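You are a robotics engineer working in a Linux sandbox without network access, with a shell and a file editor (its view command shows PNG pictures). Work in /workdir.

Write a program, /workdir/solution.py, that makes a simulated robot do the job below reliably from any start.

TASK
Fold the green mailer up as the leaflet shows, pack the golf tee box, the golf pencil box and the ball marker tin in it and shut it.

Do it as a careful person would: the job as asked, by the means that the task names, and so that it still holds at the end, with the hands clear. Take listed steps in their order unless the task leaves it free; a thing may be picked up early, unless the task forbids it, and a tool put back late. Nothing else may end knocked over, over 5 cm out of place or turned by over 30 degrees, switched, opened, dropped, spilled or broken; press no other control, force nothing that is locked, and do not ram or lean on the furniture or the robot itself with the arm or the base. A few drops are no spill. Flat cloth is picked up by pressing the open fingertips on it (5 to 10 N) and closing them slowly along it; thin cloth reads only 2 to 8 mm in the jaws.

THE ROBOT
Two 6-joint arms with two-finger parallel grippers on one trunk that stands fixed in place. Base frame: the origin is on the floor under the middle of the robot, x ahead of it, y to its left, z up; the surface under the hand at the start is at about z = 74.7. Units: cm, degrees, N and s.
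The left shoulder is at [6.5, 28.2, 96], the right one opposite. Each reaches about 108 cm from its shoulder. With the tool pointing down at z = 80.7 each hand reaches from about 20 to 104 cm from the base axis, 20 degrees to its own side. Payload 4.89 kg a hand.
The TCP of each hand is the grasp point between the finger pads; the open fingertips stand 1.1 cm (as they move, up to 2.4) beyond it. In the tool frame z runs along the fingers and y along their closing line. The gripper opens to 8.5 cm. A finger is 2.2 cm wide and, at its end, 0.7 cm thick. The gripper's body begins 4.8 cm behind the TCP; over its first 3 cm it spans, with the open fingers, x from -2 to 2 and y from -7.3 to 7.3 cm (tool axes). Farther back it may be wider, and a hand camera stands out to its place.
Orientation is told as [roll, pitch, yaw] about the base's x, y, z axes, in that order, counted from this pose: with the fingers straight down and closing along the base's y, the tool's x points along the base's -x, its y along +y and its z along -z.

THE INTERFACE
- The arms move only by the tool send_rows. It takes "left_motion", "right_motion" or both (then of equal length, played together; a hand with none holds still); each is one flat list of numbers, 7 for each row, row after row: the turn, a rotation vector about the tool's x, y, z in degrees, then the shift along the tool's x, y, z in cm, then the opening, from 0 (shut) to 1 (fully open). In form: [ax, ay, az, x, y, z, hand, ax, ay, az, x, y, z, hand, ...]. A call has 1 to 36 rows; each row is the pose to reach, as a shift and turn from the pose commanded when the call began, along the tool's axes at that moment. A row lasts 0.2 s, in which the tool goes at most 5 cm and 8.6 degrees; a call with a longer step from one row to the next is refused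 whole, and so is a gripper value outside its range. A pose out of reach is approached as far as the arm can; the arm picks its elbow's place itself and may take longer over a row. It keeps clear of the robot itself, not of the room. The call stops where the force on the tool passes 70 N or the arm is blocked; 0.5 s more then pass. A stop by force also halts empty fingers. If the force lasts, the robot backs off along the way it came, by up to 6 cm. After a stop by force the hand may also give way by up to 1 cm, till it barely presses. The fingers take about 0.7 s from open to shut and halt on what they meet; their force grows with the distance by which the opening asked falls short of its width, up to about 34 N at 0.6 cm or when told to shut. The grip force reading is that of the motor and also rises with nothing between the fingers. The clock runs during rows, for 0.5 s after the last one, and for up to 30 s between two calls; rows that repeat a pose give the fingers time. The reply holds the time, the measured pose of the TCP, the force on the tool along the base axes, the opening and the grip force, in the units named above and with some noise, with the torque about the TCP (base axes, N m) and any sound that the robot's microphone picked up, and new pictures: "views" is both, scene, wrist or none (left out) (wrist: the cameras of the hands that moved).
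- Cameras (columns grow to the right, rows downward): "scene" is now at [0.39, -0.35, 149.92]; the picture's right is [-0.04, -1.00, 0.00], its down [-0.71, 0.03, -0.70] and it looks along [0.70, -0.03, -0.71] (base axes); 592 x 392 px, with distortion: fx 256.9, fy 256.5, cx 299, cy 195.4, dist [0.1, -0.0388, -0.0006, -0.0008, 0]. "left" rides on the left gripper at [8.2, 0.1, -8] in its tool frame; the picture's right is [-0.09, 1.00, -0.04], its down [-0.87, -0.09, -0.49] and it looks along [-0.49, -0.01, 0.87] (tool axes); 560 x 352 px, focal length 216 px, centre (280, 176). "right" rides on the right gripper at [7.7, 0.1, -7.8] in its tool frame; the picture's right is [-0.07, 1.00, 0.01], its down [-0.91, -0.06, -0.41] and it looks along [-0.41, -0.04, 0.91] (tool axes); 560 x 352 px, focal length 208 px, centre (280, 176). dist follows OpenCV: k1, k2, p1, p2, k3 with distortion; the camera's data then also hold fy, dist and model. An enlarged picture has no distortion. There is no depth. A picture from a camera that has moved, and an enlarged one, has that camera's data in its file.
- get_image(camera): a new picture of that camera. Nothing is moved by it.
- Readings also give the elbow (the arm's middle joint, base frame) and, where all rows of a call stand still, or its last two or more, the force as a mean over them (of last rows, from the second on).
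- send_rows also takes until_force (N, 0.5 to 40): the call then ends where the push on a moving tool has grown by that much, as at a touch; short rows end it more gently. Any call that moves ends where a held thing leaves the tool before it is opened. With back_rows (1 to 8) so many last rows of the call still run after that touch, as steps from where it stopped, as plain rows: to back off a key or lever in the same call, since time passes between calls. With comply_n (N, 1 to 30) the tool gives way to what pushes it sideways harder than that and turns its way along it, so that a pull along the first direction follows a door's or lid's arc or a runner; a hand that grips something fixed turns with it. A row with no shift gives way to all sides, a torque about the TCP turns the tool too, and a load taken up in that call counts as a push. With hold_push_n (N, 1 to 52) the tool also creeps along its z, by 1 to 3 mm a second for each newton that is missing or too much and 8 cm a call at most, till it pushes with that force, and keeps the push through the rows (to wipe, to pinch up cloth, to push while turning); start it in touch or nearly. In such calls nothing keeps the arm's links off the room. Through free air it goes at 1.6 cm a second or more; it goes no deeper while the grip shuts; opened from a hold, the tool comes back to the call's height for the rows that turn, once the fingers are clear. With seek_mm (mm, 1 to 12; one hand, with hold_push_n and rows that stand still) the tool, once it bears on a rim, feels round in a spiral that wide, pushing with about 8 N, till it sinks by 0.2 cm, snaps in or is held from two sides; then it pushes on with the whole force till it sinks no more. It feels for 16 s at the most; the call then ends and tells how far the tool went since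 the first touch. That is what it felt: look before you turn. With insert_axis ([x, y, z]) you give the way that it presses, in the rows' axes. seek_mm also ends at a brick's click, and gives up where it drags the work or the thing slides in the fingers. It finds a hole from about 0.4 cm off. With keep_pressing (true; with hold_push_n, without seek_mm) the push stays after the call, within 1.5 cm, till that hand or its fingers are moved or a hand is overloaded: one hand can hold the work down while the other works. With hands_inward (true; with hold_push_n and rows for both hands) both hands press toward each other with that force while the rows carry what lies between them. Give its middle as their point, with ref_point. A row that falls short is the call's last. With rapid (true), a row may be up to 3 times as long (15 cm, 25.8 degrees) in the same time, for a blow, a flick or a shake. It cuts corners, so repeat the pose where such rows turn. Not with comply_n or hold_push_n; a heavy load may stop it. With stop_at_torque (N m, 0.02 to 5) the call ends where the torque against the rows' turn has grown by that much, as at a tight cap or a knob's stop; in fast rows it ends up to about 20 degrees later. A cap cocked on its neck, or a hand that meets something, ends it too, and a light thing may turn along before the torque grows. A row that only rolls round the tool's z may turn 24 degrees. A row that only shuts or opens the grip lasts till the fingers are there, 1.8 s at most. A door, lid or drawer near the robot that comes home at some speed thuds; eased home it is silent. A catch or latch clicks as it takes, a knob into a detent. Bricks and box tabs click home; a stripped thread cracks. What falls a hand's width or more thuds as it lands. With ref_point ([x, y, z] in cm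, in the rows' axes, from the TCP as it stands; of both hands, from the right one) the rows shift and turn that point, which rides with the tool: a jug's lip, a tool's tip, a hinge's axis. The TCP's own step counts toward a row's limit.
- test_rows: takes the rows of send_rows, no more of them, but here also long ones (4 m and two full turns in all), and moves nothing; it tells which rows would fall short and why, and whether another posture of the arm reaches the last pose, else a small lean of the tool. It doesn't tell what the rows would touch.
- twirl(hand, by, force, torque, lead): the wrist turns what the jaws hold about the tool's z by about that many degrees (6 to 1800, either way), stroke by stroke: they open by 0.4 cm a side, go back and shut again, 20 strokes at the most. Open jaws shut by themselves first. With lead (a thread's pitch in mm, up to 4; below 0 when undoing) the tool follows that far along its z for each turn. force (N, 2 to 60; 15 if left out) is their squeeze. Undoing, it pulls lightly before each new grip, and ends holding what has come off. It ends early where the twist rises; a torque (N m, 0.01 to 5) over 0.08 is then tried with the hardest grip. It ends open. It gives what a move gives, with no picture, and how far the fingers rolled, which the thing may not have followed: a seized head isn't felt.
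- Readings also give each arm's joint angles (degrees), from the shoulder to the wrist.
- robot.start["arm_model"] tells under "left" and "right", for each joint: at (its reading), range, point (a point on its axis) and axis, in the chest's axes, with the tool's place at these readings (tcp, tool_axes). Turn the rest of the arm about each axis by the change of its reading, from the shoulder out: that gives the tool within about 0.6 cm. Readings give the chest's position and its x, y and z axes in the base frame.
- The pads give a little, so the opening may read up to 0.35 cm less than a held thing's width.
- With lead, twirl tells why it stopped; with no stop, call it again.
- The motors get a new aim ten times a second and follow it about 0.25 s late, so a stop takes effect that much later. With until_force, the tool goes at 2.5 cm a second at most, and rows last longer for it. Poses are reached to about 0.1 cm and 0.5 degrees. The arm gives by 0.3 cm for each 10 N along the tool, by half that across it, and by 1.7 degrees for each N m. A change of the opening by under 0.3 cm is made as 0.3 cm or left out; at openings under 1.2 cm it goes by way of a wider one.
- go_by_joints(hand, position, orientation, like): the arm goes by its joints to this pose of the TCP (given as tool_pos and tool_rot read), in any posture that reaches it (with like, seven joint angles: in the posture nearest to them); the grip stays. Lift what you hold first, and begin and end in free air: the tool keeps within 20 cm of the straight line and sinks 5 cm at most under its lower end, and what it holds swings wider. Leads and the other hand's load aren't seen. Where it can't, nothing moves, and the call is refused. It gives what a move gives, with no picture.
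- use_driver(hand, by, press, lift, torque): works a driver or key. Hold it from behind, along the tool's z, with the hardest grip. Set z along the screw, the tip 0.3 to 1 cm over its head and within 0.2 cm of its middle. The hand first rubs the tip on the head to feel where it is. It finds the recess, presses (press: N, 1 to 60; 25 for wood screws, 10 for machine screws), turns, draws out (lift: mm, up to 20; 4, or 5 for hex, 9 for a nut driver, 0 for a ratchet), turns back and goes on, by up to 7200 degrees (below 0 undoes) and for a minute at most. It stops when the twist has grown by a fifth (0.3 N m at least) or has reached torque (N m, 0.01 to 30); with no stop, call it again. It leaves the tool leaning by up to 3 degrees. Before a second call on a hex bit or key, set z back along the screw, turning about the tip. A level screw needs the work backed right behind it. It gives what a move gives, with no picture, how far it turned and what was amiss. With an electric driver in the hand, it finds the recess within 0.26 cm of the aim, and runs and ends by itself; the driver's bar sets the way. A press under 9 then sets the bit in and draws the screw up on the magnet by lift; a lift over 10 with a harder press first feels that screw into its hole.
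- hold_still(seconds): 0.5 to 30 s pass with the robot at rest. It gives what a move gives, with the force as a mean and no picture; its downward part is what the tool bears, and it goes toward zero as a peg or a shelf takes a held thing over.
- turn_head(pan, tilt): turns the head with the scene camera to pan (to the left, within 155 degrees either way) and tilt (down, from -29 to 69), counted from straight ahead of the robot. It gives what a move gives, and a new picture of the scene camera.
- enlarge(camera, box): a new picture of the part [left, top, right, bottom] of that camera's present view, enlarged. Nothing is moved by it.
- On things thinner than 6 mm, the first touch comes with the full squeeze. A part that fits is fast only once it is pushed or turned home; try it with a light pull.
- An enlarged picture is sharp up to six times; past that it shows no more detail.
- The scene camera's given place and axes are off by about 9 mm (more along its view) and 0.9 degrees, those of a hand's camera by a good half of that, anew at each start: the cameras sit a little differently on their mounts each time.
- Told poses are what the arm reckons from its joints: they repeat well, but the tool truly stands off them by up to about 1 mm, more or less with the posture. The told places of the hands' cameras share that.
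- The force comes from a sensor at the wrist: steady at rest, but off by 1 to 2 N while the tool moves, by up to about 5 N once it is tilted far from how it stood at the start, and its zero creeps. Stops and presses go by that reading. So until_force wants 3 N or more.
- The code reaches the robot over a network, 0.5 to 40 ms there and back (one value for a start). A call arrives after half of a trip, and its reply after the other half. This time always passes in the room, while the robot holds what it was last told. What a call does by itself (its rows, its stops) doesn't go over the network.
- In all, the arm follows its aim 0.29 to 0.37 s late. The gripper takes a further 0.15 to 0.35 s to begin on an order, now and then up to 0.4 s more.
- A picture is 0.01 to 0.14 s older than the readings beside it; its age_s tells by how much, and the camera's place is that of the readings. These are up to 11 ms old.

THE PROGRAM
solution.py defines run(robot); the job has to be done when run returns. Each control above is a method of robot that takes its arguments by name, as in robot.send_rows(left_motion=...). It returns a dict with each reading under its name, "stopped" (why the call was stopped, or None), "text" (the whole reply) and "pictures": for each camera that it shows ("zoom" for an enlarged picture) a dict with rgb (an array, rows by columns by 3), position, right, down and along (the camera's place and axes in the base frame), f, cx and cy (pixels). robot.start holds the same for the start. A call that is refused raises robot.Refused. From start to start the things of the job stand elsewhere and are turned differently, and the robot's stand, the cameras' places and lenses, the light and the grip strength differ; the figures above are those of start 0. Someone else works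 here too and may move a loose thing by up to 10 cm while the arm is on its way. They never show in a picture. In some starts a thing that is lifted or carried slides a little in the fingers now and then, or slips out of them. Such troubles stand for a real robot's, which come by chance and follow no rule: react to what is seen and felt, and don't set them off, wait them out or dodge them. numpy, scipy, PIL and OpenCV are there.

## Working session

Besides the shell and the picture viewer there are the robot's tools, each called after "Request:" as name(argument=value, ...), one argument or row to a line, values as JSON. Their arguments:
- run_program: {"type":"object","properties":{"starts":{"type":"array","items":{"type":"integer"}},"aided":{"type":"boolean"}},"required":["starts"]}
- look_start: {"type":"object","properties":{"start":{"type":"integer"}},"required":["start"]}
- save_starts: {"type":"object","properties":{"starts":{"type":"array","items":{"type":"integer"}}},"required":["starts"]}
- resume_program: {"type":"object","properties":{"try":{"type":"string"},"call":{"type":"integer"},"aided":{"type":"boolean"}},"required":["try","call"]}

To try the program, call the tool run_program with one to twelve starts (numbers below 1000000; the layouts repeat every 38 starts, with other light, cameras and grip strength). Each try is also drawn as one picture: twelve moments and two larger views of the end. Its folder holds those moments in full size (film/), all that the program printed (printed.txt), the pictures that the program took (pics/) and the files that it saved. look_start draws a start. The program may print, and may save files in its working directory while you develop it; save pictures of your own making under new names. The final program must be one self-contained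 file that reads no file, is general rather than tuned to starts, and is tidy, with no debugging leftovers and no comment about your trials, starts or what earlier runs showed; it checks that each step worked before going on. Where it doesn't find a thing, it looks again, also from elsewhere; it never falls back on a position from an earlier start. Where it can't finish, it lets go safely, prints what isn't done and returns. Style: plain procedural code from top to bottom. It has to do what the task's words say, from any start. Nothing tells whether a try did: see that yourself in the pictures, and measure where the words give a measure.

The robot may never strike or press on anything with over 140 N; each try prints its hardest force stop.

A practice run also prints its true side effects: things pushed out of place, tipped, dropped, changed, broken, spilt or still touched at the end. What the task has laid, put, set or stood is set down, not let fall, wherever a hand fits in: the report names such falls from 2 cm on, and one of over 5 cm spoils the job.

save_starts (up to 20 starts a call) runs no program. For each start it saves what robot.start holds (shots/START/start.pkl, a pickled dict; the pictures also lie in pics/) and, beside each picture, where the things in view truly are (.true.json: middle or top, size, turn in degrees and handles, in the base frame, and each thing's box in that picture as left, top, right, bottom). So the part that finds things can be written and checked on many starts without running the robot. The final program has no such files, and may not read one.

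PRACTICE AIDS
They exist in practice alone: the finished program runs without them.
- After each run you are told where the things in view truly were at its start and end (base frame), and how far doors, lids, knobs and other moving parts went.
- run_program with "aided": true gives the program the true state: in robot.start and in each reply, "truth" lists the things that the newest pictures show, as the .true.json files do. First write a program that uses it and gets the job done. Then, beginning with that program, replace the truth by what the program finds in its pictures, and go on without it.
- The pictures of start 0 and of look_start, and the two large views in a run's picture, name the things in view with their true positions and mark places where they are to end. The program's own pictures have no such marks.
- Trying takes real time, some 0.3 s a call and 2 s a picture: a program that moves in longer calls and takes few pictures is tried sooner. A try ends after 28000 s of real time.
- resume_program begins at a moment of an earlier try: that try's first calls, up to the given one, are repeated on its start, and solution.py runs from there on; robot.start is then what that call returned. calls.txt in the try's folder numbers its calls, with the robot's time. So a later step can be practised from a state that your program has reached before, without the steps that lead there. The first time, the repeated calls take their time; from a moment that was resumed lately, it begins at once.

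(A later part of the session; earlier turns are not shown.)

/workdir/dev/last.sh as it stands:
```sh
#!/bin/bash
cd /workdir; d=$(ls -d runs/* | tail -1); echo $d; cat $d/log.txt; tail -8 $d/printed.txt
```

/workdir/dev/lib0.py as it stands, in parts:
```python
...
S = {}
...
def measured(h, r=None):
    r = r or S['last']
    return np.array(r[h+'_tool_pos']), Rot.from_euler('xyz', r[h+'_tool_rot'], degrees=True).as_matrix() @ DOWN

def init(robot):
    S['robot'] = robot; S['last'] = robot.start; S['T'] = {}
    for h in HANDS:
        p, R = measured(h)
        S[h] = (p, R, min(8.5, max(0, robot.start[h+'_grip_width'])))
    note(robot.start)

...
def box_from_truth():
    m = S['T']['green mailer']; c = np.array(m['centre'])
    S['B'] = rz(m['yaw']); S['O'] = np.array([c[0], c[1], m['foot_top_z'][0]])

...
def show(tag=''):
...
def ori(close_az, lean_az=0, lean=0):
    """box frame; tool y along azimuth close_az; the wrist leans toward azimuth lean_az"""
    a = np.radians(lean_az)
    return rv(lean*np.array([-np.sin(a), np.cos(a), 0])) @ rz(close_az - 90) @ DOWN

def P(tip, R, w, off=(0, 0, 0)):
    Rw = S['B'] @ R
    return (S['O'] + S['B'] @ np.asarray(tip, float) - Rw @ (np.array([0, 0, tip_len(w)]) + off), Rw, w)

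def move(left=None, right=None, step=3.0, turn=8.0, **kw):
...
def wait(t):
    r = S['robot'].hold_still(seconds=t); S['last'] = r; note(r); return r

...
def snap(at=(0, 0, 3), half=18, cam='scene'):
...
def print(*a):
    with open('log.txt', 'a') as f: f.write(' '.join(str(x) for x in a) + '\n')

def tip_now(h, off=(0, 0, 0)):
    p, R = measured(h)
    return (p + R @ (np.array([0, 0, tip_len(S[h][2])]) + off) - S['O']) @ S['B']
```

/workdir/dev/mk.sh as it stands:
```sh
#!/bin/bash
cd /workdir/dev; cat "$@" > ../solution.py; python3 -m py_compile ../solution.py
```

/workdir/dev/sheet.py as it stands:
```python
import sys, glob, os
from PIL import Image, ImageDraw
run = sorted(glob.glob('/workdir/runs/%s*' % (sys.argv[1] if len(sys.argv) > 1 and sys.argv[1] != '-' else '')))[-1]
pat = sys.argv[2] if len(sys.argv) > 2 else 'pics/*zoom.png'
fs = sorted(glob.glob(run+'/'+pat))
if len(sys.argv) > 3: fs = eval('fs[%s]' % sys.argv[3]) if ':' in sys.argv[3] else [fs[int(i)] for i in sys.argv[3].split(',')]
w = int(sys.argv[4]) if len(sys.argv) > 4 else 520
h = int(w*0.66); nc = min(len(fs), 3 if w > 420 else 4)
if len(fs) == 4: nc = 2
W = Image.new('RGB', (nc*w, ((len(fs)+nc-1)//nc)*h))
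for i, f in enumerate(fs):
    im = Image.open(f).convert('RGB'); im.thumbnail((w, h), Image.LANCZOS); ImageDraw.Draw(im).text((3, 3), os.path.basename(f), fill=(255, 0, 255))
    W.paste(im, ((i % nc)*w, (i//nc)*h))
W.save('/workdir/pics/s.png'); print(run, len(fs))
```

Request:
run_program(
  starts=[19],
  aided=true,
)

```text
start 19: the program ran to its end; ended at 32 s after 20 calls; force stops 0; side effects: gift is still touched; picture: runs/004_start19/film.png
truly, at the start (base frame, cm): green mailer middle [48.4, 21.2, 75.0], turned -79.0 degrees; golf tee box middle [37.2, -18.0, 76.1], turned 96.0 degrees; green mailer inside top [48.8, 21.3, 75.1], turned -79.0 degrees; golf pencil box middle [45.7, -16.9, 76.0], turned 79.0 degrees; ball marker tin middle [51.8, -15.5, 76.1], turned 168.0 degrees; green mailer back wall middle [57.6, 23.0, 75.0], turned to -0.0 degrees (shut 90.0, open 0.0); green mailer lid middle [66.5, 24.7, 75.0], turned to -0.0 degrees (shut 90.0, open 0.0); green mailer left back ear middle [55.3, 33.8, 75.0], turned to 0.0 degrees (shut 90.0, open 0.0); green mailer left lid wing middle [64.5, 34.9, 75.0], turned to 0.0 degrees (shut 90.0, open 0.0); gift tray middle [44.7, -16.5, 75.3], turned -69.0 degrees; green mailer tuck flap middle [75.1, 26.4, 75.0], turned to -0.0 degrees (shut 90.0, open 0.0); green mailer left outer wall middle [46.1, 33.5, 75.0], turned to -0.0 degrees (shut 90.0, open 0.0); green mailer right lid wing middle [68.4, 14.5, 75.0], turned to 0.0 degrees (shut 90.0, open 0.0); green mailer right back ear middle [59.5, 12.1, 75.0], turned to 0.0 degrees (shut 90.0, open 0.0); green mailer left wall top middle [45.3, 37.4, 75.0], turned to 0.0 degrees (shut 90.0, open 0.0); green mailer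 left inner wall middle [44.6, 41.3, 75.0], turned to 0.0 degrees (shut 90.0, open 0.0)
truly, at the end (base frame, cm): green mailer middle [48.9, 21.3, 75.0], turned -80.0 degrees; golf tee box middle [37.2, -18.0, 76.1], turned 96.0 degrees; green mailer inside top [49.3, 21.3, 75.1], turned -80.0 degrees; golf pencil box middle [45.7, -16.9, 76.0], turned 79.0 degrees; ball marker tin middle [51.8, -15.5, 76.1], turned 168.0 degrees; green mailer right outer wall middle [51.1, 8.9, 75.0], turned to -0.0 degrees (shut 90.0, open 0.0); green mailer front wall middle [39.8, 19.6, 75.0], turned to -0.0 degrees (shut 90.0, open 0.0); green mailer left front ear middle [37.9, 30.5, 75.0], turned to 0.0 degrees (shut 90.0, open 0.0); green mailer right front ear middle [41.8, 8.8, 75.0], turned to 0.0 degrees (shut 90.0, open 0.0); green mailer right back ear middle [59.9, 12.0, 75.0], turned to 0.0 degrees (shut 90.0, open 0.0); green mailer back wall middle [58.1, 22.9, 75.0], turned to -0.0 degrees (shut 90.0, open 0.0); green mailer right wall top middle [51.8, 5.0, 75.0], turned to -0.0 degrees (shut 90.0, open 0.0); green mailer right inner wall middle [52.5, 1.2, 75.0], turned to 0.0 degrees (shut 90.0, open 0.0); green mailer left outer wall middle [46.7, 33.6, 75.0], turned to -0.0 degrees (shut 90.0, open 0.0); green mailer left wall top middle [46.0, 37.5, 75.0], turned to 0.0 degrees (shut 90.0, open 0.0); green mailer left back ear middle [56.0, 33.7, 75.0], turned to 0.0 degrees (shut 90.0, open 0.0)
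truly, parts that move: green mailer back wall turns from 90 (shut) to 0 (open) degrees: -0 at the start, -0 to -0 on the way, -0 at the end; green mailer lid turns from 90 (shut) to 0 (open) degrees: -0 at the start, -0 to -0 on the way, -0 at the end; green mailer left back ear turns from 90 (shut) to 0 (open) degrees: 0 at the start, 0 to 0 on the way, 0 at the end; green mailer left lid wing turns from 90 (shut) to 0 (open) degrees: 0 at the start, 0 to 0 on the way, 0 at the end; green mailer tuck flap turns from 90 (shut) to 0 (open) degrees: -0 at the start, -0 to -0 on the way, -0 at the end; green mailer left outer wall turns from 90 (shut) to 0 (open) degrees: -0 at the start, -0 to -0 on the way, -0 at the end; green mailer right lid wing turns from 90 (shut) to 0 (open) degrees: 0 at the start, 0 to 0 on the way, 0 at the end; green mailer right back ear turns from 90 (shut) to 0 (open) degrees: 0 at the start, 0 to 0 on the way, 0 at the end
```

```bash
cd /workdir; python3 dev/sheet.py; dev/last.sh
```

```text
/workdir/runs/004_start19 3
runs/004_start19
start t=0 L[-4.61 13.3 31.96] w8.51 F[0. 0. 0.] R[51.14 9.3 24.36] w8.51 F[0. 0. 0.] M[0. 0. 0.2] -79 t0
hold t=7 L[ -4.07 -11.06 1.17] w6.04 F[-0.4 0.1 0.8] R[ 3.93 -0.02 0.95] w0.00 F[-3.3 0. 0.6] M[0. 0. 0.2] -79 t0 STOP:stopped in row 6 (right hand): the force on the tool changed
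hold t=9 L[ -4.08 -11.08 1.18] w6.04 F[-0.3 -0.1 0.5] R[ 3.94 -0.02 0.93] w0.00 F[-2.4 -1.9 8.4] M[0. 0. 0.2] -79 t0
table t=11 L[ -4.06 -11.1 0.38] w6.04 F[ 0.4 -0.1 1.9] R[ 3.94 -0.02 0.95] w0.00 F[-3.6 0.1 1.1] M[0. 0. 0.2] -79 t0 STOP:stopped in row 11 (left hand): the force on the tool changed
z0 0.06138445355691147
near t=13 L[ -4.01 -10.37 0.36] w6.04 F[-0.1 -0.5 0.3] R[ 3.94 -0.02 0.95] w0.00 F[-3.6 0.1 1. ] M[0. 0. 0.2] -79 t0
edge t=17 L[-4.03 -9.49 0.46] w6.08 F[-0.4 -1.6 0.7] R[ 3.95 -0.01 0.96] w0.00 F[-2.7 0. 1.1] M[0.1 0.4 0.2] -80 t0
[ -4.03 -12.48   0.13]
a0 t=18 L[-4.03 -9.39 0.45] w6.08 F[-0.2 -1.4 1.3] R[ 3.95 -0.01 0.96] w0.00 F[-3.5 0.1 0.7] M[-0. 0.5 0.2] -80 t0
[ -4.03 -12.37   0.12]
a2 t=19 L[-4.03 -9.36 0.66] w6.04 F[-0.1 -0.3 -0.2] R[ 3.95 -0.01 0.96] w0.00 F[-3. -0. 0.5] M[-0. 0.5 0.2] -80 t0
[ -4.02 -12.34   0.34]
a5 t=20 L[-4.04 -9.24 1.04] w6.04 F[ 0.2 -0.9 -0.1] R[ 3.95 -0.01 0.96] w0.00 F[-3.4 -0.2 0.7] M[-0. 0.5 0.2] -80 t0
[ -4.03 -12.23   0.72]
a10 t=21 L[-4.04 -9.27 1.61] w6.04 F[-0.2 -0.4 0. ] R[ 3.95 -0.01 0.95] w0.00 F[-3.2 -0.2 0.8] M[-0. 0.5 0.2] -80 t0
[ -4.04 -12.26   1.29]
a20 t=23 L[-4.02 -8.94 2.71] w6.04 F[-0. -0.2 -0.3] R[ 3.95 -0.01 0.95] w0.00 F[-3.3 -0.2 1.1] M[-0. 0.5 0.2] -80 t0
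[ -4.01 -11.93   2.39]
a30 t=24 L[-4.01 -8.43 3.77] w6.04 F[ 0. -0.5 -0.1] R[ 3.95 -0.01 0.96] w0.00 F[-3.1 -0.3 1.1] M[-0. 0.5 0.2] -80 t0
[ -4.01 -11.42   3.45]
a45 t=26 L[-4. -7.38 5.16] w6.04 F[-0.1 -0.4 0.2] R[ 3.95 -0.01 0.96] w0.00 F[-3. -0.2 1.1] M[-0. 0.5 0.2] -80 t0
[ -3.99 -10.36   4.84]
t=26 L[-4. -7.38 5.16] w6.04 F[-0.1 -0.4 0.2] R[ 3.95 -0.01 0.96] w0.00 F[-3. -0.2 1.1] M[-0. 0.5 0.2] -80 t0
rel t=28 L[ -3.99 -10.99 5.27] w6.04 F[0.1 0.2 0.2] R[ 3.95 -0.01 0.96] w0.00 F[-2.9 -0.3 1. ] M[-0. 0.5 0.2] -80 t0
rel t=32 L[ -3.98 -10.98 5.28] w6.04 F[0.1 0.2 0.2] R[ 3.95 -0.01 0.96] w0.00 F[-2.7 -0.4 1. ] M[-0. 0.5 0.2] -80 t0
t=32 L[ -3.98 -10.98 5.28] w6.04 F[0.1 0.2 0.2] R[ 3.95 -0.01 0.96] w0.00 F[-2.7 -0.4 1. ] M[-0. 0.5 0.2] -80 t0
```

```bash
cd /workdir/dev && cat > e2.py <<'EOF'
def run(robot):
    init(robot); box_from_truth(); show('start')
    Rh = ori(90, 0, 25)
    w = 6; off = np.array([0, -w/2, 0])
    Rl = ori(90, -90, 6)
    move(right=P([4, 0, 8], Rh, 0), left=P([-4, -14, 8], Rl, w, off))
    move(right=P([4, 0, 1.5], Rh, 0), left=P([-4, -14, 0.8], Rl, w, off))
    r = move(right=P([4, 0, -0.5], Rh, 0), step=0.2, until_force=5); show('hold')
    t0 = tip_now('right')
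    r = move(right=P(t0 - [0, 0, 0.6], Rh, 0), step=0.2); show('hold'); print(r['text'].split('tilt')[-1])
    wait(1); show('wait')
    r = move(right=S['right'], left=P([-4, -14, 0.7], Rl, w, off)); show('both'); print(r['text'].split('tilt')[-1])
    r = move(left=P([-4, -14, 0.6], Rl, w, off)); show('left only'); print(r['text'].split('tilt')[-1])
    r = move(left=P([-4, -14, -0.5], Rl, w, off), step=0.1, until_force=3); show('table'); print(r['text'].split('tilt')[-1])
    S['right'] = (*measured('right'), 0)
    r = move(right=[S['right']]*6, hold_push_n=20, keep_pressing=True); show('keep'); print(r['text'].split('tilt')[-1])
    z0 = tip_now('left', off)[2]; print('z0', z0)
    move(left=P([-4, -13.4, z0+0.03], Rl, w, off), step=0.3); show('near')
    move(left=P([-4, -12.5, z0+0.03], Rl, w, off), step=0.05, until_force=3); show('edge'); print(tip_now('left', off))
    v0 = tip_now('left', off)[1]
    snap((0,-6,0))
    for a in (0, 2, 5, 10, 20, 30, 45):
        t = np.radians(a)
        move(left=P([-4, -5.65 + (v0+0.15+5.65)*np.cos(t), z0+0.03-(v0+0.15+5.65)*np.sin(t)], ori(90, -90, 6), w, off), step=0.3); show('a%d' % a); print(tip_now('left', off))
    snap((0,-6,0)); show()
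    move(left=P([-4, -14, 5], Rl, w, off), step=0.5); show('rel')
    wait(3); show('rel')
    snap((0,-6,0)); show()
EOF
./mk.sh lib0.py e2.py
```

```text
(no output)
```

Request:
run_program(
  starts=[19],
  aided=true,
)

```text
start 19: the program ran to its end; ended at 37 s after 24 calls; force stops 0; side effects: gift is still touched; picture: runs/005_start19/film.png
truly, at the start (base frame, cm): green mailer middle [48.4, 21.2, 75.0], turned -79.0 degrees; golf tee box middle [37.2, -18.0, 76.1], turned 96.0 degrees; green mailer inside top [48.8, 21.3, 75.1], turned -79.0 degrees; golf pencil box middle [45.7, -16.9, 76.0], turned 79.0 degrees; ball marker tin middle [51.8, -15.5, 76.1], turned 168.0 degrees; green mailer back wall middle [57.6, 23.0, 75.0], turned to -0.0 degrees (shut 90.0, open 0.0); green mailer lid middle [66.5, 24.7, 75.0], turned to -0.0 degrees (shut 90.0, open 0.0); green mailer left back ear middle [55.3, 33.8, 75.0], turned to 0.0 degrees (shut 90.0, open 0.0); green mailer left lid wing middle [64.5, 34.9, 75.0], turned to 0.0 degrees (shut 90.0, open 0.0); gift tray middle [44.7, -16.5, 75.3], turned -69.0 degrees; green mailer tuck flap middle [75.1, 26.4, 75.0], turned to -0.0 degrees (shut 90.0, open 0.0); green mailer left outer wall middle [46.1, 33.5, 75.0], turned to -0.0 degrees (shut 90.0, open 0.0); green mailer right lid wing middle [68.4, 14.5, 75.0], turned to 0.0 degrees (shut 90.0, open 0.0); green mailer right back ear middle [59.5, 12.1, 75.0], turned to 0.0 degrees (shut 90.0, open 0.0); green mailer left wall top middle [45.3, 37.4, 75.0], turned to 0.0 degrees (shut 90.0, open 0.0); green mailer left inner wall middle [44.6, 41.3, 75.0], turned to 0.0 degrees (shut 90.0, open 0.0)
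truly, at the end (base frame, cm): green mailer middle [48.5, 21.5, 75.0], turned -79.0 degrees; golf tee box middle [37.2, -18.0, 76.1], turned 96.0 degrees; green mailer inside top [48.9, 21.6, 75.1], turned -79.0 degrees; golf pencil box middle [45.7, -16.9, 76.0], turned 79.0 degrees; ball marker tin middle [51.8, -15.5, 76.1], turned 168.0 degrees; green mailer right outer wall middle [50.8, 9.2, 75.0], turned to 0.0 degrees (shut 90.0, open 0.0); green mailer front wall middle [39.4, 19.8, 75.0], turned to 0.2 degrees (shut 90.0, open 0.0); green mailer left front ear middle [37.5, 30.6, 75.0], turned to 0.0 degrees (shut 90.0, open 0.0); green mailer back wall middle [57.7, 23.2, 75.0], turned to 0.0 degrees (shut 90.0, open 0.0); green mailer right back ear middle [59.5, 12.3, 75.0], turned to 0.0 degrees (shut 90.0, open 0.0); green mailer right front ear middle [41.5, 9.0, 75.0], turned to 0.0 degrees (shut 90.0, open 0.0); green mailer right wall top middle [51.5, 5.3, 75.0], turned to -0.0 degrees (shut 90.0, open 0.0); green mailer right inner wall middle [52.3, 1.4, 75.0], turned to -0.0 degrees (shut 90.0, open 0.0); green mailer left outer wall middle [46.2, 33.8, 75.0], turned to 0.0 degrees (shut 90.0, open 0.0); green mailer left wall top middle [45.5, 37.7, 75.0], turned to -0.0 degrees (shut 90.0, open 0.0); green mailer left back ear middle [55.5, 34.0, 75.0], turned to 0.0 degrees (shut 90.0, open 0.0)
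truly, parts that move: green mailer back wall turns from 90 (shut) to 0 (open) degrees: -0 at the start, -0 to -0 on the way, 0 at the end; green mailer lid turns from 90 (shut) to 0 (open) degrees: -0 at the start, -0 to -0 on the way, -0 at the end; green mailer left back ear turns from 90 (shut) to 0 (open) degrees: 0 at the start, 0 to 0 on the way, 0 at the end; green mailer left lid wing turns from 90 (shut) to 0 (open) degrees: 0 at the start, 0 to 0 on the way, 0 at the end; green mailer tuck flap turns from 90 (shut) to 0 (open) degrees: -0 at the start, -0 to -0 on the way, -0 at the end; green mailer left outer wall turns from 90 (shut) to 0 (open) degrees: -0 at the start, -0 to -0 on the way, 0 at the end; green mailer right lid wing turns from 90 (shut) to 0 (open) degrees: 0 at the start, 0 to 0 on the way, 0 at the end; green mailer right back ear turns from 90 (shut) to 0 (open) degrees: 0 at the start, 0 to 0 on the way, 0 at the end
```

```bash
cd /workdir; python3 dev/sheet.py; dev/last.sh
```

```text
/workdir/runs/005_start19 3
runs/005_start19
start t=0 L[-4.61 13.3 31.96] w8.51 F[0. 0. 0.] R[51.14 9.3 24.36] w8.51 F[0. 0. 0.] M[0. 0. 0.2] -79 t0
hold t=7 L[ -4.1 -11.06 1.14] w6.04 F[-0.3 -0.1 0.5] R[ 3.97 -0.06 0.77] w0.00 F[-2.5 -0.1 1.6] M[0. 0. 0.2] -79 t0 STOP:stopped in row 7 (right hand): the force on the tool changed
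hold t=9 L[ -4.06 -11.05 1.14] w6.04 F[-0.3 -0.1 0.8] R[ 3.97 -0.06 0.73] w0.00 F[-1.3 -2.5 13.9] M[0. 0. 0.2] -79 t0
: [9.9, 58.0]
wait t=10 L[ -4.06 -11.05 1.14] w6.04 F[-0.2 -0.1 0.5] R[ 3.97 -0.06 0.73] w0.00 F[-1.4 -2.4 13.5] M[0. 0. 0.2] -79 t0
both t=11 L[ -4.07 -11.06 1.07] w6.04 F[ 0. -0.3 0.5] R[ 3.97 -0.06 0.73] w0.00 F[-1.2 -2.5 14. ] M[0. 0. 0.2] -79 t0
: [9.9, 58.0]
left only t=12 L[ -4.06 -11.08 1. ] w6.04 F[-0.2 -0.4 0.6] R[ 3.97 -0.06 0.73] w0.00 F[-1. -2.4 13.7] M[0. 0. 0.2] -79 t0
: [9.9, 58.0]
table t=14 L[ -4.05 -11.06 0.37] w6.04 F[ 0.2 -0.1 1.3] R[ 3.97 -0.05 0.76] w0.00 F[-2.9 0.5 2.3] M[0. 0. 0.2] -79 t0 STOP:stopped in row 8 (left hand): the force on the tool changed
: [9.9, 58.0]
stopped in row 8 (left hand): the force on the tool changed by as much as was asked; the commanded pose now lies on the row's line, as far along as the tool got
keep t=16 L[ -4.03 -11.08 0.39] w6.04 F[-0.1 -0.5 0.8] R[3.81 0.06 0.74] w0.00 F[ 4.1 -2.1 20.6] M[-0.2 0.1 0.2] -79 t0
: [9.9, 58.0]
z0 0.06652567064483605
near t=18 L[ -3.99 -10.48 0.43] w6.04 F[-0.1 -0.4 0.2] R[3.81 0.06 0.74] w0.00 F[ 4.1 -2. 20.5] M[-0.2 0.1 0.2] -79 t0
edge t=22 L[-4.01 -9.79 0.41] w6.08 F[-0.6 -1.7 -0.1] R[3.8 0.08 0.74] w0.00 F[ 4. -1.7 20.8] M[-0.2 0.1 0.2] -79 t0 STOP:stopped in row 17 (left hand): the force on the tool changed
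[ -4.01 -12.77   0.08]
a0 t=23 L[-4.01 -9.75 0.42] w6.12 F[-0.7 -3.9 0. ] R[3.8 0.08 0.74] w0.00 F[ 3.3 -1.7 20.5] M[-0.2 0.1 0.2] -79 t0
[ -4.01 -12.73   0.09]
a2 t=24 L[-3.99 -9.73 0.66] w6.12 F[-0.5 -3.9 -0.4] R[3.79 0.08 0.74] w0.00 F[ 3.5 -1.1 20.5] M[-0.2 0.1 0.2] -79 t0 FW=2
[ -4.   -12.71   0.33]
a5 t=25 L[-4.05 -9.7 1.03] w6.12 F[-0.9 -3.9 -1.1] R[3.77 0.09 0.74] w0.00 F[ 3.6 -1.7 20.5] M[-0.3 0.2 0.2] -79 t0 FW=5
[ -4.05 -12.68   0.69]
a10 t=26 L[-4.03 -9.52 1.68] w6.04 F[ 0.1 -0.1 0. ] R[3.77 0.09 0.74] w0.00 F[ 3.3 -1.6 20.7] M[-0.3 0.2 0.2] -79 t0
[ -4.03 -12.5    1.36]
a20 t=28 L[-3.97 -9.2 2.86] w6.04 F[ 0.2 -0.1 -0.1] R[3.78 0.1 0.74] w0.00 F[ 3.6 -1.4 20.7] M[-0.3 0.2 0.2] -79 t0
[ -3.97 -12.18   2.54]
a30 t=29 L[-4.03 -8.69 3.93] w6.04 F[ 0.1 -0.5 0.1] R[3.78 0.1 0.74] w0.00 F[ 3.5 -2. 21. ] M[-0.3 0.2 0.2] -79 t0
[ -4.03 -11.67   3.61]
a45 t=32 L[-4.03 -7.6 5.41] w6.04 F[-0. -0.6 0.2] R[3.77 0.1 0.74] w0.00 F[ 3.7 -1.7 20.5] M[-0.3 0.2 0.2] -79 t0
[ -4.04 -10.58   5.09]
t=32 L[-4.03 -7.6 5.41] w6.04 F[-0. -0.6 0.2] R[3.77 0.1 0.74] w0.00 F[ 3.7 -1.7 20.5] M[-0.3 0.2 0.2] -79 t0
rel t=34 L[ -4.03 -11. 5.34] w6.04 F[-0.1 0.3 0.5] R[3.77 0.1 0.74] w0.00 F[ 3.4 -1.3 20.5] M[-0.3 0.2 0.2] -79 t0
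rel t=37 L[ -4.02 -11. 5.34] w6.04 F[0. 0.2 0.4] R[3.77 0.1 0.74] w0.00 F[ 2.9 -1.5 20.8] M[-0.3 0.2 0.2] -79 t0
t=37 L[ -4.02 -11. 5.34] w6.04 F[0. 0.2 0.4] R[3.77 0.1 0.74] w0.00 F[ 2.9 -1.5 20.8] M[-0.3 0.2 0.2] -79 t0
```

```bash
cd /workdir/dev && cat > e2.py <<'EOF'
def run(robot):
    init(robot); box_from_truth(); show('start')
    Rh = ori(90, 0, 30)
    w = 6; off = np.array([0, -w/2, 0]); u = -2.5
    Rl = ori(90, -90, 4)
    move(right=P([1, 2, 8], Rh, 4), left=P([u, -14, 8], Rl, w, off))
    move(right=P([1, 2, 1.5], Rh, 4), left=P([u, -14, 0.8], Rl, w, off))
    r = move(right=P([1, 2, -0.5], Rh, 4), step=0.2, until_force=5); show('hold')
    t0 = tip_now('right')
    r = move(left=P([u, -14, -0.5], Rl, w, off), step=0.1, until_force=3); show('table')
    r = move(right=P(t0 - [0, 0, 1.4], Rh, 4), step=0.3); show('hold')
    z0 = tip_now('left', off)[2]; print('z0', z0)
    move(left=P([u, -13.4, z0], Rl, w, off), step=0.3); show('near')
    r0 = 7.3-0.6
    for a in (0, 2, 5, 8, 12, 16, 20, 30, 45):
        t = np.radians(a)
        move(left=P([u, -5.65 - r0*np.cos(t), z0+r0*np.sin(t)], ori(90, -90, 4), w, off), step=0.3); show('a%d %s' % (a, tip_now('left', off)))
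    snap((0,-6,0)); show()
    move(left=P([u, -14, 5], Rl, w, off), step=0.5); show('rel')
    wait(3); show('rel')
    snap((0,-6,0)); show()
EOF
./mk.sh lib0.py e2.py
```

```text
(no output)
```

Request:
run_program(
  starts=[19],
  aided=true,
)

```text
start 19: the program ran to its end; ended at 32 s after 20 calls; force stops 0; side effects: gift is still touched; picture: runs/006_start19/film.png
truly, at the start (base frame, cm): green mailer middle [48.4, 21.2, 75.0], turned -79.0 degrees; golf tee box middle [37.2, -18.0, 76.1], turned 96.0 degrees; green mailer inside top [48.8, 21.3, 75.1], turned -79.0 degrees; golf pencil box middle [45.7, -16.9, 76.0], turned 79.0 degrees; ball marker tin middle [51.8, -15.5, 76.1], turned 168.0 degrees; green mailer back wall middle [57.6, 23.0, 75.0], turned to -0.0 degrees (shut 90.0, open 0.0); green mailer lid middle [66.5, 24.7, 75.0], turned to -0.0 degrees (shut 90.0, open 0.0); green mailer left back ear middle [55.3, 33.8, 75.0], turned to 0.0 degrees (shut 90.0, open 0.0); green mailer left lid wing middle [64.5, 34.9, 75.0], turned to 0.0 degrees (shut 90.0, open 0.0); gift tray middle [44.7, -16.5, 75.3], turned -69.0 degrees; green mailer tuck flap middle [75.1, 26.4, 75.0], turned to -0.0 degrees (shut 90.0, open 0.0); green mailer left outer wall middle [46.1, 33.5, 75.0], turned to -0.0 degrees (shut 90.0, open 0.0); green mailer right lid wing middle [68.4, 14.5, 75.0], turned to 0.0 degrees (shut 90.0, open 0.0); green mailer right back ear middle [59.5, 12.1, 75.0], turned to 0.0 degrees (shut 90.0, open 0.0); green mailer left wall top middle [45.3, 37.4, 75.0], turned to 0.0 degrees (shut 90.0, open 0.0); green mailer left inner wall middle [44.6, 41.3, 75.0], turned to 0.0 degrees (shut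 90.0, open 0.0)
truly, at the end (base frame, cm): green mailer middle [48.6, 21.3, 75.0], turned -80.0 degrees; golf tee box middle [37.2, -18.0, 76.1], turned 96.0 degrees; green mailer inside top [49.0, 21.3, 75.1], turned -80.0 degrees; golf pencil box middle [45.7, -16.9, 76.0], turned 79.0 degrees; ball marker tin middle [51.8, -15.5, 76.1], turned 168.0 degrees; green mailer front wall middle [39.5, 19.6, 75.0], turned to 0.2 degrees (shut 90.0, open 0.0); green mailer back wall middle [57.8, 22.9, 75.0], turned to 0.0 degrees (shut 90.0, open 0.0); green mailer right outer wall middle [50.9, 9.0, 75.0], turned to 0.0 degrees (shut 90.0, open 0.0); green mailer left front ear middle [37.6, 30.5, 75.0], turned to 0.0 degrees (shut 90.0, open 0.0); green mailer right back ear middle [59.6, 12.1, 75.0], turned to 0.0 degrees (shut 90.0, open 0.0); green mailer right front ear middle [41.6, 8.8, 75.0], turned to 0.0 degrees (shut 90.0, open 0.0); green mailer right wall top middle [51.6, 5.0, 75.0], turned to 0.0 degrees (shut 90.0, open 0.0); green mailer left outer wall middle [46.4, 33.6, 75.0], turned to 0.0 degrees (shut 90.0, open 0.0); green mailer left back ear middle [55.6, 33.7, 75.0], turned to 0.0 degrees (shut 90.0, open 0.0); green mailer lid middle [66.8, 24.6, 75.0], turned to -0.0 degrees (shut 90.0, open 0.0); green mailer right inner wall middle [52.3, 1.2, 75.0], turned to 0.0 degrees (shut 90.0, open 0.0)
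truly, parts that move: green mailer back wall turns from 90 (shut) to 0 (open) degrees: -0 at the start, -0 to -0 on the way, 0 at the end; green mailer lid turns from 90 (shut) to 0 (open) degrees: -0 at the start, -0 to -0 on the way, -0 at the end; green mailer left back ear turns from 90 (shut) to 0 (open) degrees: 0 at the start, 0 to 0 on the way, 0 at the end; green mailer left lid wing turns from 90 (shut) to 0 (open) degrees: 0 at the start, 0 to 0 on the way, 0 at the end; green mailer tuck flap turns from 90 (shut) to 0 (open) degrees: -0 at the start, -0 to -0 on the way, -0 at the end; green mailer left outer wall turns from 90 (shut) to 0 (open) degrees: -0 at the start, -0 to -0 on the way, 0 at the end; green mailer right lid wing turns from 90 (shut) to 0 (open) degrees: 0 at the start, 0 to 0 on the way, 0 at the end; green mailer right back ear turns from 90 (shut) to 0 (open) degrees: 0 at the start, 0 to 0 on the way, 0 at the end
```

```bash
cd /workdir; python3 dev/sheet.py; dev/last.sh
```

```text
/workdir/runs/006_start19 2
runs/006_start19
start t=0 L[-4.61 13.3 31.96] w8.51 F[0. 0. 0.] R[51.14 9.3 24.36] w8.51 F[0. 0. 0.] M[0. 0. 0.2] -79 t0
hold t=8 L[ -2.57 -11.04 1.01] w6.04 F[-0.1 0.1 0.8] R[0.98 1.91 0.88] w3.99 F[-3.5 0.5 1.2] M[0. 0. 0.2] -79 t0 STOP:stopped in row 6 (right hand): the force on the tool changed
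table t=10 L[ -2.52 -11. 0.24] w6.04 F[-0.1 -0.1 1.3] R[0.98 1.91 0.89] w3.99 F[-3. -0. 0.9] M[0. 0. 0.2] -79 t0 STOP:stopped in row 11 (left hand): the force on the tool changed
hold t=13 L[ -2.51 -11.04 0.25] w6.04 F[-0.1 -0.2 0.5] R[0.98 2. 0.83] w4.26 F[-0.9 -3. 26.9] M[0. 0. 0.2] -79 t0
z0 0.03502988592707368
near t=14 L[ -2.47 -10.52 0.3 ] w6.04 F[ 0.2 -0.7 0.3] R[0.98 1.99 0.82] w4.22 F[-1. -3.1 26.9] M[0. 0. 0.2] -79 t0
a0 [ -2.58 -12.7 0.01] t=16 L[-2.57 -9.71 0.25] w6.23 F[-0.2 -8.3 0.4] R[1.03 2.05 0.83] w4.26 F[-0.2 -1.6 26.5] M[0. 0.1 0.2] -79 t0
a2 [ -2.59 -12.67 0.25] t=16 L[-2.59 -9.68 0.48] w6.19 F[ 0.3 -7.5 -0.3] R[1.04 2.05 0.81] w4.26 F[-0.4 -1.6 26.4] M[0. 0.1 0.2] -80 t0 FW=2
a5 [ -2.6 -12.61 0.52] t=18 L[-2.59 -9.62 0.76] w6.23 F[-3. -8. -0.8] R[1.03 2.04 0.81] w4.26 F[-0.2 -2. 26.7] M[0. 0.2 0.2] -80 t0 FW=4
a8 [ -2.61 -12.62 0.88] t=19 L[-2.6 -9.63 1.11] w6.19 F[-3. -7.3 -1. ] R[1.03 2.04 0.81] w4.26 F[-0.6 -1.8 26.6] M[0. 0.2 0.2] -80 t0 FW=7
a12 [ -2.6 -12.51 1.35] t=20 L[-2.59 -9.52 1.59] w6.23 F[-2.9 -8.4 -1.3] R[1.03 2.04 0.81] w4.26 F[-0.7 -1.9 26.7] M[0. 0.2 0.2] -80 t0 FW=11
a16 [ -2.58 -12.43 1.72] t=21 L[-2.57 -9.44 1.95] w6.19 F[-2.6 -8.1 -1.4] R[1.03 2.04 0.81] w4.26 F[-0.4 -1.9 26.4] M[0. 0.2 0.2] -80 t0 FW=14
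a20 [ -2.57 -12.02 2.3 ] t=22 L[-2.57 -9.02 2.51] w6.04 F[ 0.2 -0.6 -0.3] R[1.03 2.07 0.81] w4.26 F[-0.4 -1.6 26.8] M[-0.1 0.2 0.2] -80 t0
a30 [ -2.51 -11.51 3.39] t=24 L[-2.51 -8.52 3.6 ] w6.04 F[ 0. -0.5 -0.2] R[1.03 2.08 0.81] w4.26 F[-0.2 -1.9 26.6] M[-0.1 0.2 0.2] -80 t0
a45 [ -2.49 -10.4 4.76] t=26 L[-2.49 -7.41 4.97] w6.04 F[ 0.3 -0.3 0.2] R[1.03 2.07 0.81] w4.29 F[-0.5 -2.2 26.6] M[-0.1 0.2 0.2] -80 t0
t=26 L[-2.49 -7.41 4.97] w6.04 F[ 0.3 -0.3 0.2] R[1.03 2.07 0.81] w4.29 F[-0.5 -2.2 26.6] M[-0.1 0.2 0.2] -80 t0
rel t=28 L[ -2.53 -11.06 5.19] w6.04 F[-0. 0.3 0.2] R[1.03 2.07 0.81] w4.29 F[-0. -1.7 26.1] M[-0.1 0.2 0.2] -80 t0
rel t=32 L[ -2.53 -11.06 5.18] w6.04 F[-0. 0.5 0.6] R[1.03 2.07 0.81] w4.29 F[-0.7 -1.9 26.5] M[-0.1 0.2 0.2] -80 t0
t=32 L[ -2.53 -11.06 5.18] w6.04 F[-0. 0.5 0.6] R[1.03 2.07 0.81] w4.29 F[-0.7 -1.9 26.5] M[-0.1 0.2 0.2] -80 t0
```

```bash
cd /workdir/dev && cat > e2.py <<'EOF'
def mom(tag, off):
    r = S['last']; F = (np.array(r['left_contact_force']) @ S['B']) - S['F0']; a = S['T'].get('front wall', {}).get('now', 0); t = np.radians(a)
    tp = tip_now('left', off); m = (np.array(S['T']['green mailer']['centre']) - S['O']) @ S['B']
    print(tag, 't%.0f' % r['time'], tp, 'w', r['left_grip_width'], 'ang', a, 'Frad %.1f Fperp %.1f' % (-F[1]*np.cos(t)+F[2]*np.sin(t), -F[1]*np.sin(t)-F[2]*np.cos(t)), m, S['T']['green mailer']['tilt'], r['text'].split('tilt')[-1][14:])
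def run(robot):
    init(robot); box_from_truth()
    Rh = ori(90, 30, 40)
    w = 8; off = np.array([0, -w/2, 0]); u = -2.5
    Rl = ori(90, -90, 4)
    move(right=P([1, 2, 8], Rh, 0), left=P([u, -14, 8], Rl, w, off))
    move(right=P([1, 2, 1.8], Rh, 0), left=P([u, -14, 0.8], Rl, w, off))
    S['F0'] = np.array(wait(1)['left_contact_force']) @ S['B']
    r = move(right=P([1, 2, -0.5], Rh, 0), step=0.2, until_force=5)
    t0 = tip_now('right')
    r = move(left=P([u, -14, -0.5], Rl, w, off), step=0.1, until_force=3)
    r = move(right=P(t0 - [0, 0, 1.8], Rh, 0), step=0.3); show('hold')
    z0 = tip_now('left', off)[2]; print('z0', z0)
    move(left=P([u, -13.4, z0], Rl, w, off), step=0.3)
    r0 = 7.3-1.3
    for a in (0, 5, 10, 15, 20, 25, 30, 35, 40, 50, 60):
        t = np.radians(a)
        move(left=[P([u, -5.65 - r0*np.cos(t), z0+r0*np.sin(t)], Rl, w, off)]*3, step=0.3); mom('a%d' % a, off)
    snap((0,-6,0))
    move(left=P([u, -14, 7], Rl, w, off), step=1); mom('rel', off)
    wait(3); mom('rel', off)
    wait(10); mom('rel', off)
    snap((0,-6,0)); show()
    a = S['T']['front wall']['now']
    if a < 12: return
    Rl = ori(180, -90, 45); off = np.array([1.1*np.sign(Rl[1,0]), 0, 0])
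    def at(a, r=5): 
        t = np.radians(a); return P([u, -5.65 - r*np.cos(t)-.15*np.sin(t), max(.15+r*np.sin(t)-.15*np.cos(t), 1.7)], Rl, 0, off)
    move(left=P([u, -16, 7], Rl, 0, off)); move(left=P([u, -15, 1.7], Rl, 0, off))
    a0 = 20
    for top in (60, 75, 90, 105, 120, 135):
        for b in list(range(a0+15, top, 15))+[top]:
            move(left=[at(b)]*3, step=0.5); mom('up%d' % b, off)
        for b in (10, 20, 40, 60):
            move(left=[at(top-b)]*3, step=0.5); mom('back%d' % (top-b), off)
        a0 = top-15
    wait(10); mom('rel', off); wait(30); mom('rel', off)
    snap((0,-6,0)); show()
EOF
./mk.sh lib0.py e2.py
```

```text
(no output)
```

Request:
run_program(
  starts=[19],
  aided=true,
)

```text
start 19: the program ran to its end; ended at 51 s after 24 calls; force stops 0; side effects: gift is still touched; picture: runs/007_start19/film.png
truly, at the start (base frame, cm): green mailer middle [48.4, 21.2, 75.0], turned -79.0 degrees; golf tee box middle [37.2, -18.0, 76.1], turned 96.0 degrees; green mailer inside top [48.8, 21.3, 75.1], turned -79.0 degrees; golf pencil box middle [45.7, -16.9, 76.0], turned 79.0 degrees; ball marker tin middle [51.8, -15.5, 76.1], turned 168.0 degrees; green mailer back wall middle [57.6, 23.0, 75.0], turned to -0.0 degrees (shut 90.0, open 0.0); green mailer lid middle [66.5, 24.7, 75.0], turned to -0.0 degrees (shut 90.0, open 0.0); green mailer left back ear middle [55.3, 33.8, 75.0], turned to 0.0 degrees (shut 90.0, open 0.0); green mailer left lid wing middle [64.5, 34.9, 75.0], turned to 0.0 degrees (shut 90.0, open 0.0); gift tray middle [44.7, -16.5, 75.3], turned -69.0 degrees; green mailer tuck flap middle [75.1, 26.4, 75.0], turned to -0.0 degrees (shut 90.0, open 0.0); green mailer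 left outer wall middle [46.1, 33.5, 75.0], turned to -0.0 degrees (shut 90.0, open 0.0); green mailer right lid wing middle [68.4, 14.5, 75.0], turned to 0.0 degrees (shut 90.0, open 0.0); green mailer right back ear middle [59.5, 12.1, 75.0], turned to 0.0 degrees (shut 90.0, open 0.0); green mailer left wall top middle [45.3, 37.4, 75.0], turned to 0.0 degrees (shut 90.0, open 0.0); green mailer left inner wall middle [44.6, 41.3, 75.0], turned to 0.0 degrees (shut 90.0, open 0.0)
truly, at the end (base frame, cm): green mailer middle [48.6, 21.3, 75.0], turned -79.0 degrees; golf tee box middle [37.2, -18.0, 76.1], turned 96.0 degrees; green mailer inside top [48.9, 21.3, 75.1], turned -79.0 degrees; golf pencil box middle [45.7, -16.9, 76.0], turned 79.0 degrees; ball marker tin middle [51.8, -15.5, 76.1], turned 168.0 degrees; green mailer back wall middle [57.7, 23.0, 75.0], turned to 0.0 degrees (shut 90.0, open 0.0); green mailer front wall middle [39.5, 19.5, 75.0], turned to -0.0 degrees (shut 90.0, open 0.0); green mailer right outer wall middle [50.9, 9.0, 75.0], turned to 0.0 degrees (shut 90.0, open 0.0); green mailer right back ear middle [59.6, 12.2, 75.0], turned to 0.0 degrees (shut 90.0, open 0.0); green mailer left front ear middle [37.5, 30.4, 75.0], turned to 0.0 degrees (shut 90.0, open 0.0); green mailer right wall top middle [51.6, 5.1, 75.0], turned to 0.0 degrees (shut 90.0, open 0.0); green mailer right front ear middle [41.6, 8.7, 75.0], turned to 0.0 degrees (shut 90.0, open 0.0); green mailer left back ear middle [55.5, 33.8, 75.0], turned to 0.0 degrees (shut 90.0, open 0.0); green mailer left outer wall middle [46.2, 33.5, 75.0], turned to 0.0 degrees (shut 90.0, open 0.0); green mailer lid middle [66.7, 24.7, 75.0], turned to -0.0 degrees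 (shut 90.0, open 0.0); green mailer right lid wing middle [68.6, 14.5, 75.0], turned to -0.0 degrees (shut 90.0, open 0.0)
truly, parts that move: green mailer back wall turns from 90 (shut) to 0 (open) degrees: -0 at the start, -0 to -0 on the way, 0 at the end; green mailer lid turns from 90 (shut) to 0 (open) degrees: -0 at the start, -0 to -0 on the way, -0 at the end; green mailer left back ear turns from 90 (shut) to 0 (open) degrees: 0 at the start, 0 to 0 on the way, 0 at the end; green mailer left lid wing turns from 90 (shut) to 0 (open) degrees: 0 at the start, 0 to 0 on the way, 0 at the end; green mailer tuck flap turns from 90 (shut) to 0 (open) degrees: -0 at the start, -0 to -0 on the way, -0 at the end; green mailer left outer wall turns from 90 (shut) to 0 (open) degrees: -0 at the start, -0 to -0 on the way, 0 at the end; green mailer right lid wing turns from 90 (shut) to 0 (open) degrees: 0 at the start, 0 to 0 on the way, -0 at the end; green mailer right back ear turns from 90 (shut) to 0 (open) degrees: 0 at the start, 0 to 0 on the way, 0 at the end
```

```bash
cd /workdir; python3 dev/sheet.py; dev/last.sh
```

```text
/workdir/runs/007_start19 2
runs/007_start19
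hold t=14 L[ -2.58 -10.05 0.37] w8.06 F[ 0.2 -0.1 0.7] R[0.97 2.02 0.92] w0.00 F[ 0.1 -8.5 40.7] M[0. 0. 0.2] -79 t0
z0 0.058920303390394224
a0 t18 [ -2.45 -11.79   0.22] w 8.21 ang -0.0 Frad 4.1 Fperp -4.7 [0.02 0.1  0.2 ] 0 
a5 t19 [ -2.42 -11.66   0.65] w 8.06 ang -0.0 Frad 0.5 Fperp 0.7 [0.02 0.1  0.2 ] 0 
a10 t21 [ -2.45 -11.6    1.08] w 8.06 ang -0.0 Frad 0.8 Fperp 1.0 [0.02 0.1  0.2 ] 0 
a15 t22 [ -2.41 -11.55   1.61] w 8.06 ang -0.0 Frad 0.5 Fperp 0.6 [0.02 0.1  0.2 ] 0 
a20 t24 [ -2.47 -11.34   2.16] w 8.06 ang -0.0 Frad 0.2 Fperp 1.1 [0.02 0.1  0.2 ] 0 
a25 t25 [ -2.42 -11.18   2.59] w 8.06 ang -0.0 Frad 0.5 Fperp 1.2 [0.02 0.1  0.2 ] 0 
a30 t27 [ -2.44 -10.86   3.13] w 8.06 ang -0.0 Frad 0.6 Fperp 0.7 [0.02 0.1  0.2 ] 0 
a35 t28 [ -2.43 -10.64   3.47] w 8.06 ang -0.0 Frad 0.5 Fperp 0.4 [0.02 0.1  0.2 ] 0 
a40 t30 [ -2.48 -10.32   3.95] w 8.06 ang -0.0 Frad 0.6 Fperp 0.5 [-0.08  0.12  0.2 ] 0 
a50 t32 [-2.43 -9.58  4.71] w 8.06 ang -0.0 Frad 0.7 Fperp 0.7 [-0.08  0.12  0.2 ] 0 
a60 t34 [-2.46 -8.75  5.32] w 8.06 ang -0.0 Frad 0.6 Fperp 0.3 [-0.08  0.12  0.2 ] 0 
rel t36 [ -2.46 -14.02   6.99] w 8.06 ang -0.0 Frad -0.0 Fperp 0.4 [-0.08  0.12  0.2 ] 0 
rel t40 [ -2.47 -14.02   6.99] w 8.06 ang -0.0 Frad -0.0 Fperp 0.2 [-0.08  0.12  0.2 ] 0 
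rel t51 [ -2.47 -14.02   6.99] w 8.06 ang -0.0 Frad -0.4 Fperp 0.6 [-0.06  0.22  0.2 ] 0 
t=51 L[ -2.48 -10.03 7.3 ] w8.06 F[-0. 0.5 0.1] R[0.98 2.17 0.92] w0.00 F[ 0. -4.2 39.9] M[-0.1 0.2 0.2] -79 t0
```

```bash
cd /workdir/dev && cat > e3.py <<'EOF'
def probe(tag, u, v, R, w=0, off=np.zeros(3), z=0.6):
    move(left=P([u, v, z+0.3], R, w, off)); r = move(left=[P([u, v, z], R, w, off)]*3); f0 = r['left_contact_force'][2]
    r = move(left=P([u, v, -0.5], R, w, off), step=0.1, until_force=3)
    z0 = tip_now('left', off)[2]; s = '%s z %.3f F %.1f' % (tag, z0, r['left_contact_force'][2]-f0)
    r = move(left=[P([u, v, z0-0.4], R, w, off)]*3); s += ' | z %.3f F %.1f w %.2f' % (tip_now('left', off)[2], r['left_contact_force'][2]-f0, r['left_grip_width'])
    print(s)
    move(left=P([u, v, z+0.3], R, w, off))
def run(robot):
    init(robot); box_from_truth()
    R = ori(90)
    move(left=P([-4, -15, 5], R, 0))
    for tag, u, v in (('table', -4, -15), ('wall edge', -4, -13), ('wall mid', -4, -10), ('wall hinge', -4, -6.8), ('base', -4, -4), ('ear', -13, -9), ('table', -17, -9), ('outer', -12, 0), ('inner', -19, 0), ('inner edge', -24, 0), ('table', -27, 0), ('table', -18, 14), ('wing', -13, 20), ('lid', 0, 18), ('tuck', 0, 29.5)):
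        probe(tag, u, v, R)
    move(left=P([-19, -10, 5], R, 0))
    for lean in (10, 20, 30, 40):
        probe('lean y %d' % lean, -19, -10, ori(0, 180, lean), z=1.5)
    move(left=P([-19, -12, 5], ori(0), 8.5))
    for w in (8.5, 6, 3):
        probe('open %.1f' % w, -21, -12, ori(0), w, z=0.6)
    # close views of the blank
    move(left=P([-4, -12, 12], ori(180), 8.5))
    for u, v in ((0, -4), (-14, -2), (0, 17)):
        move(left=P([u, v, 16], ori(180, 90, 15), 8.5), views='wrist')
        robot.enlarge(camera='left', box=[140, 10, 420, 186])
        robot.enlarge(camera='left', box=[140, 100, 420, 276])
    move(left=P([-24, 3, 2], ori(180, 90, 0), 8.5), views='wrist')
    snap((-24, 0, 0), 4, 'left')
EOF
./mk.sh lib0.py e3.py
```

```text
(no output)
```

Request:
run_program(
  starts=[19],
  aided=true,
)

```text
start 19: the program crashed; ended at 133 s after 91 calls; force stops 0; side effects: none; picture: runs/008_start19/film.png
truly, at the start (base frame, cm): green mailer middle [48.4, 21.2, 75.0], turned -79.0 degrees; golf tee box middle [37.2, -18.0, 76.1], turned 96.0 degrees; green mailer inside top [48.8, 21.3, 75.1], turned -79.0 degrees; golf pencil box middle [45.7, -16.9, 76.0], turned 79.0 degrees; ball marker tin middle [51.8, -15.5, 76.1], turned 168.0 degrees; green mailer back wall middle [57.6, 23.0, 75.0], turned to -0.0 degrees (shut 90.0, open 0.0); green mailer lid middle [66.5, 24.7, 75.0], turned to -0.0 degrees (shut 90.0, open 0.0); green mailer left back ear middle [55.3, 33.8, 75.0], turned to 0.0 degrees (shut 90.0, open 0.0); green mailer left lid wing middle [64.5, 34.9, 75.0], turned to 0.0 degrees (shut 90.0, open 0.0); gift tray middle [44.7, -16.5, 75.3], turned -69.0 degrees; green mailer tuck flap middle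 [75.1, 26.4, 75.0], turned to -0.0 degrees (shut 90.0, open 0.0); green mailer left outer wall middle [46.1, 33.5, 75.0], turned to -0.0 degrees (shut 90.0, open 0.0); green mailer right lid wing middle [68.4, 14.5, 75.0], turned to 0.0 degrees (shut 90.0, open 0.0); green mailer right back ear middle [59.5, 12.1, 75.0], turned to 0.0 degrees (shut 90.0, open 0.0); green mailer left wall top middle [45.3, 37.4, 75.0], turned to 0.0 degrees (shut 90.0, open 0.0); green mailer left inner wall middle [44.6, 41.3, 75.0], turned to 0.0 degrees (shut 90.0, open 0.0)
truly, at the end (base frame, cm): green mailer middle [48.5, 21.2, 75.0], turned -79.0 degrees; golf tee box middle [37.2, -18.0, 76.1], turned 96.0 degrees; green mailer inside top [48.9, 21.3, 75.2], turned -79.0 degrees; golf pencil box middle [45.7, -16.9, 76.0], turned 79.0 degrees; ball marker tin middle [51.8, -15.5, 76.1], turned 168.0 degrees; green mailer left front ear middle [37.4, 30.3, 75.0], turned to 0.0 degrees (shut 90.0, open 0.0); green mailer left inner wall middle [44.6, 41.2, 75.0], turned to 0.0 degrees (shut 90.0, open 0.0); green mailer left wall top middle [45.3, 37.4, 75.0], turned to -0.0 degrees (shut 90.0, open 0.0); green mailer left outer wall middle [46.1, 33.5, 75.0], turned to 0.0 degrees (shut 90.0, open 0.0); green mailer front wall middle [39.4, 19.4, 75.0], turned to 0.0 degrees (shut 90.0, open 0.0); green mailer left back ear middle [55.4, 33.8, 75.0], turned to 0.0 degrees (shut 90.0, open 0.0); green mailer back wall middle [57.6, 23.0, 75.0], turned to -0.0 degrees (shut 90.0, open 0.0); green mailer left lid wing middle [64.6, 34.9, 75.0], turned to 0.0 degrees (shut 90.0, open 0.0); green mailer right front ear middle [41.6, 8.6, 75.0], turned to 0.0 degrees (shut 90.0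, open 0.0); green mailer right outer wall middle [50.9, 8.9, 75.0], turned to 0.0 degrees (shut 90.0, open 0.0); green mailer lid middle [66.6, 24.7, 75.0], turned to 0.0 degrees (shut 90.0, open 0.0)
truly, parts that move: green mailer back wall turns from 90 (shut) to 0 (open) degrees: -0 at the start, -0 to -0 on the way, -0 at the end; green mailer lid turns from 90 (shut) to 0 (open) degrees: -0 at the start, -0 to -0 on the way, 0 at the end; green mailer left back ear turns from 90 (shut) to 0 (open) degrees: 0 at the start, 0 to 0 on the way, 0 at the end; green mailer left lid wing turns from 90 (shut) to 0 (open) degrees: 0 at the start, 0 to 0 on the way, 0 at the end; green mailer tuck flap turns from 90 (shut) to 0 (open) degrees: -0 at the start, -0 to -0 on the way, -0 at the end; green mailer left outer wall turns from 90 (shut) to 0 (open) degrees: -0 at the start, -0 to -0 on the way, 0 at the end; green mailer right lid wing turns from 90 (shut) to 0 (open) degrees: 0 at the start, 0 to 0 on the way, 0 at the end; green mailer right back ear turns from 90 (shut) to 0 (open) degrees: 0 at the start, 0 to 0 on the way, 0 at the end
Traceback (most recent call last):
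  File "solution.py", line 131, in run
    probe('lean y %d' % lean, -19, -10, ori(0, 180, lean), z=1.5)
    ~~~~~^^^^^^^^^^^^^^^^^^^^^^^^^^^^^^^^^^^^^^^^^^^^^^^^^^^^^^^^
  File "solution.py", line 118, in probe
    r = move(left=P([u, v, -0.5], R, w, off), step=0.1, until_force=3)
  File "solution.py", line 80, in move
    r = S['robot'].send_rows(**args, **kw)
Refused: row 1 steps farther than a row can; nothing moved
```

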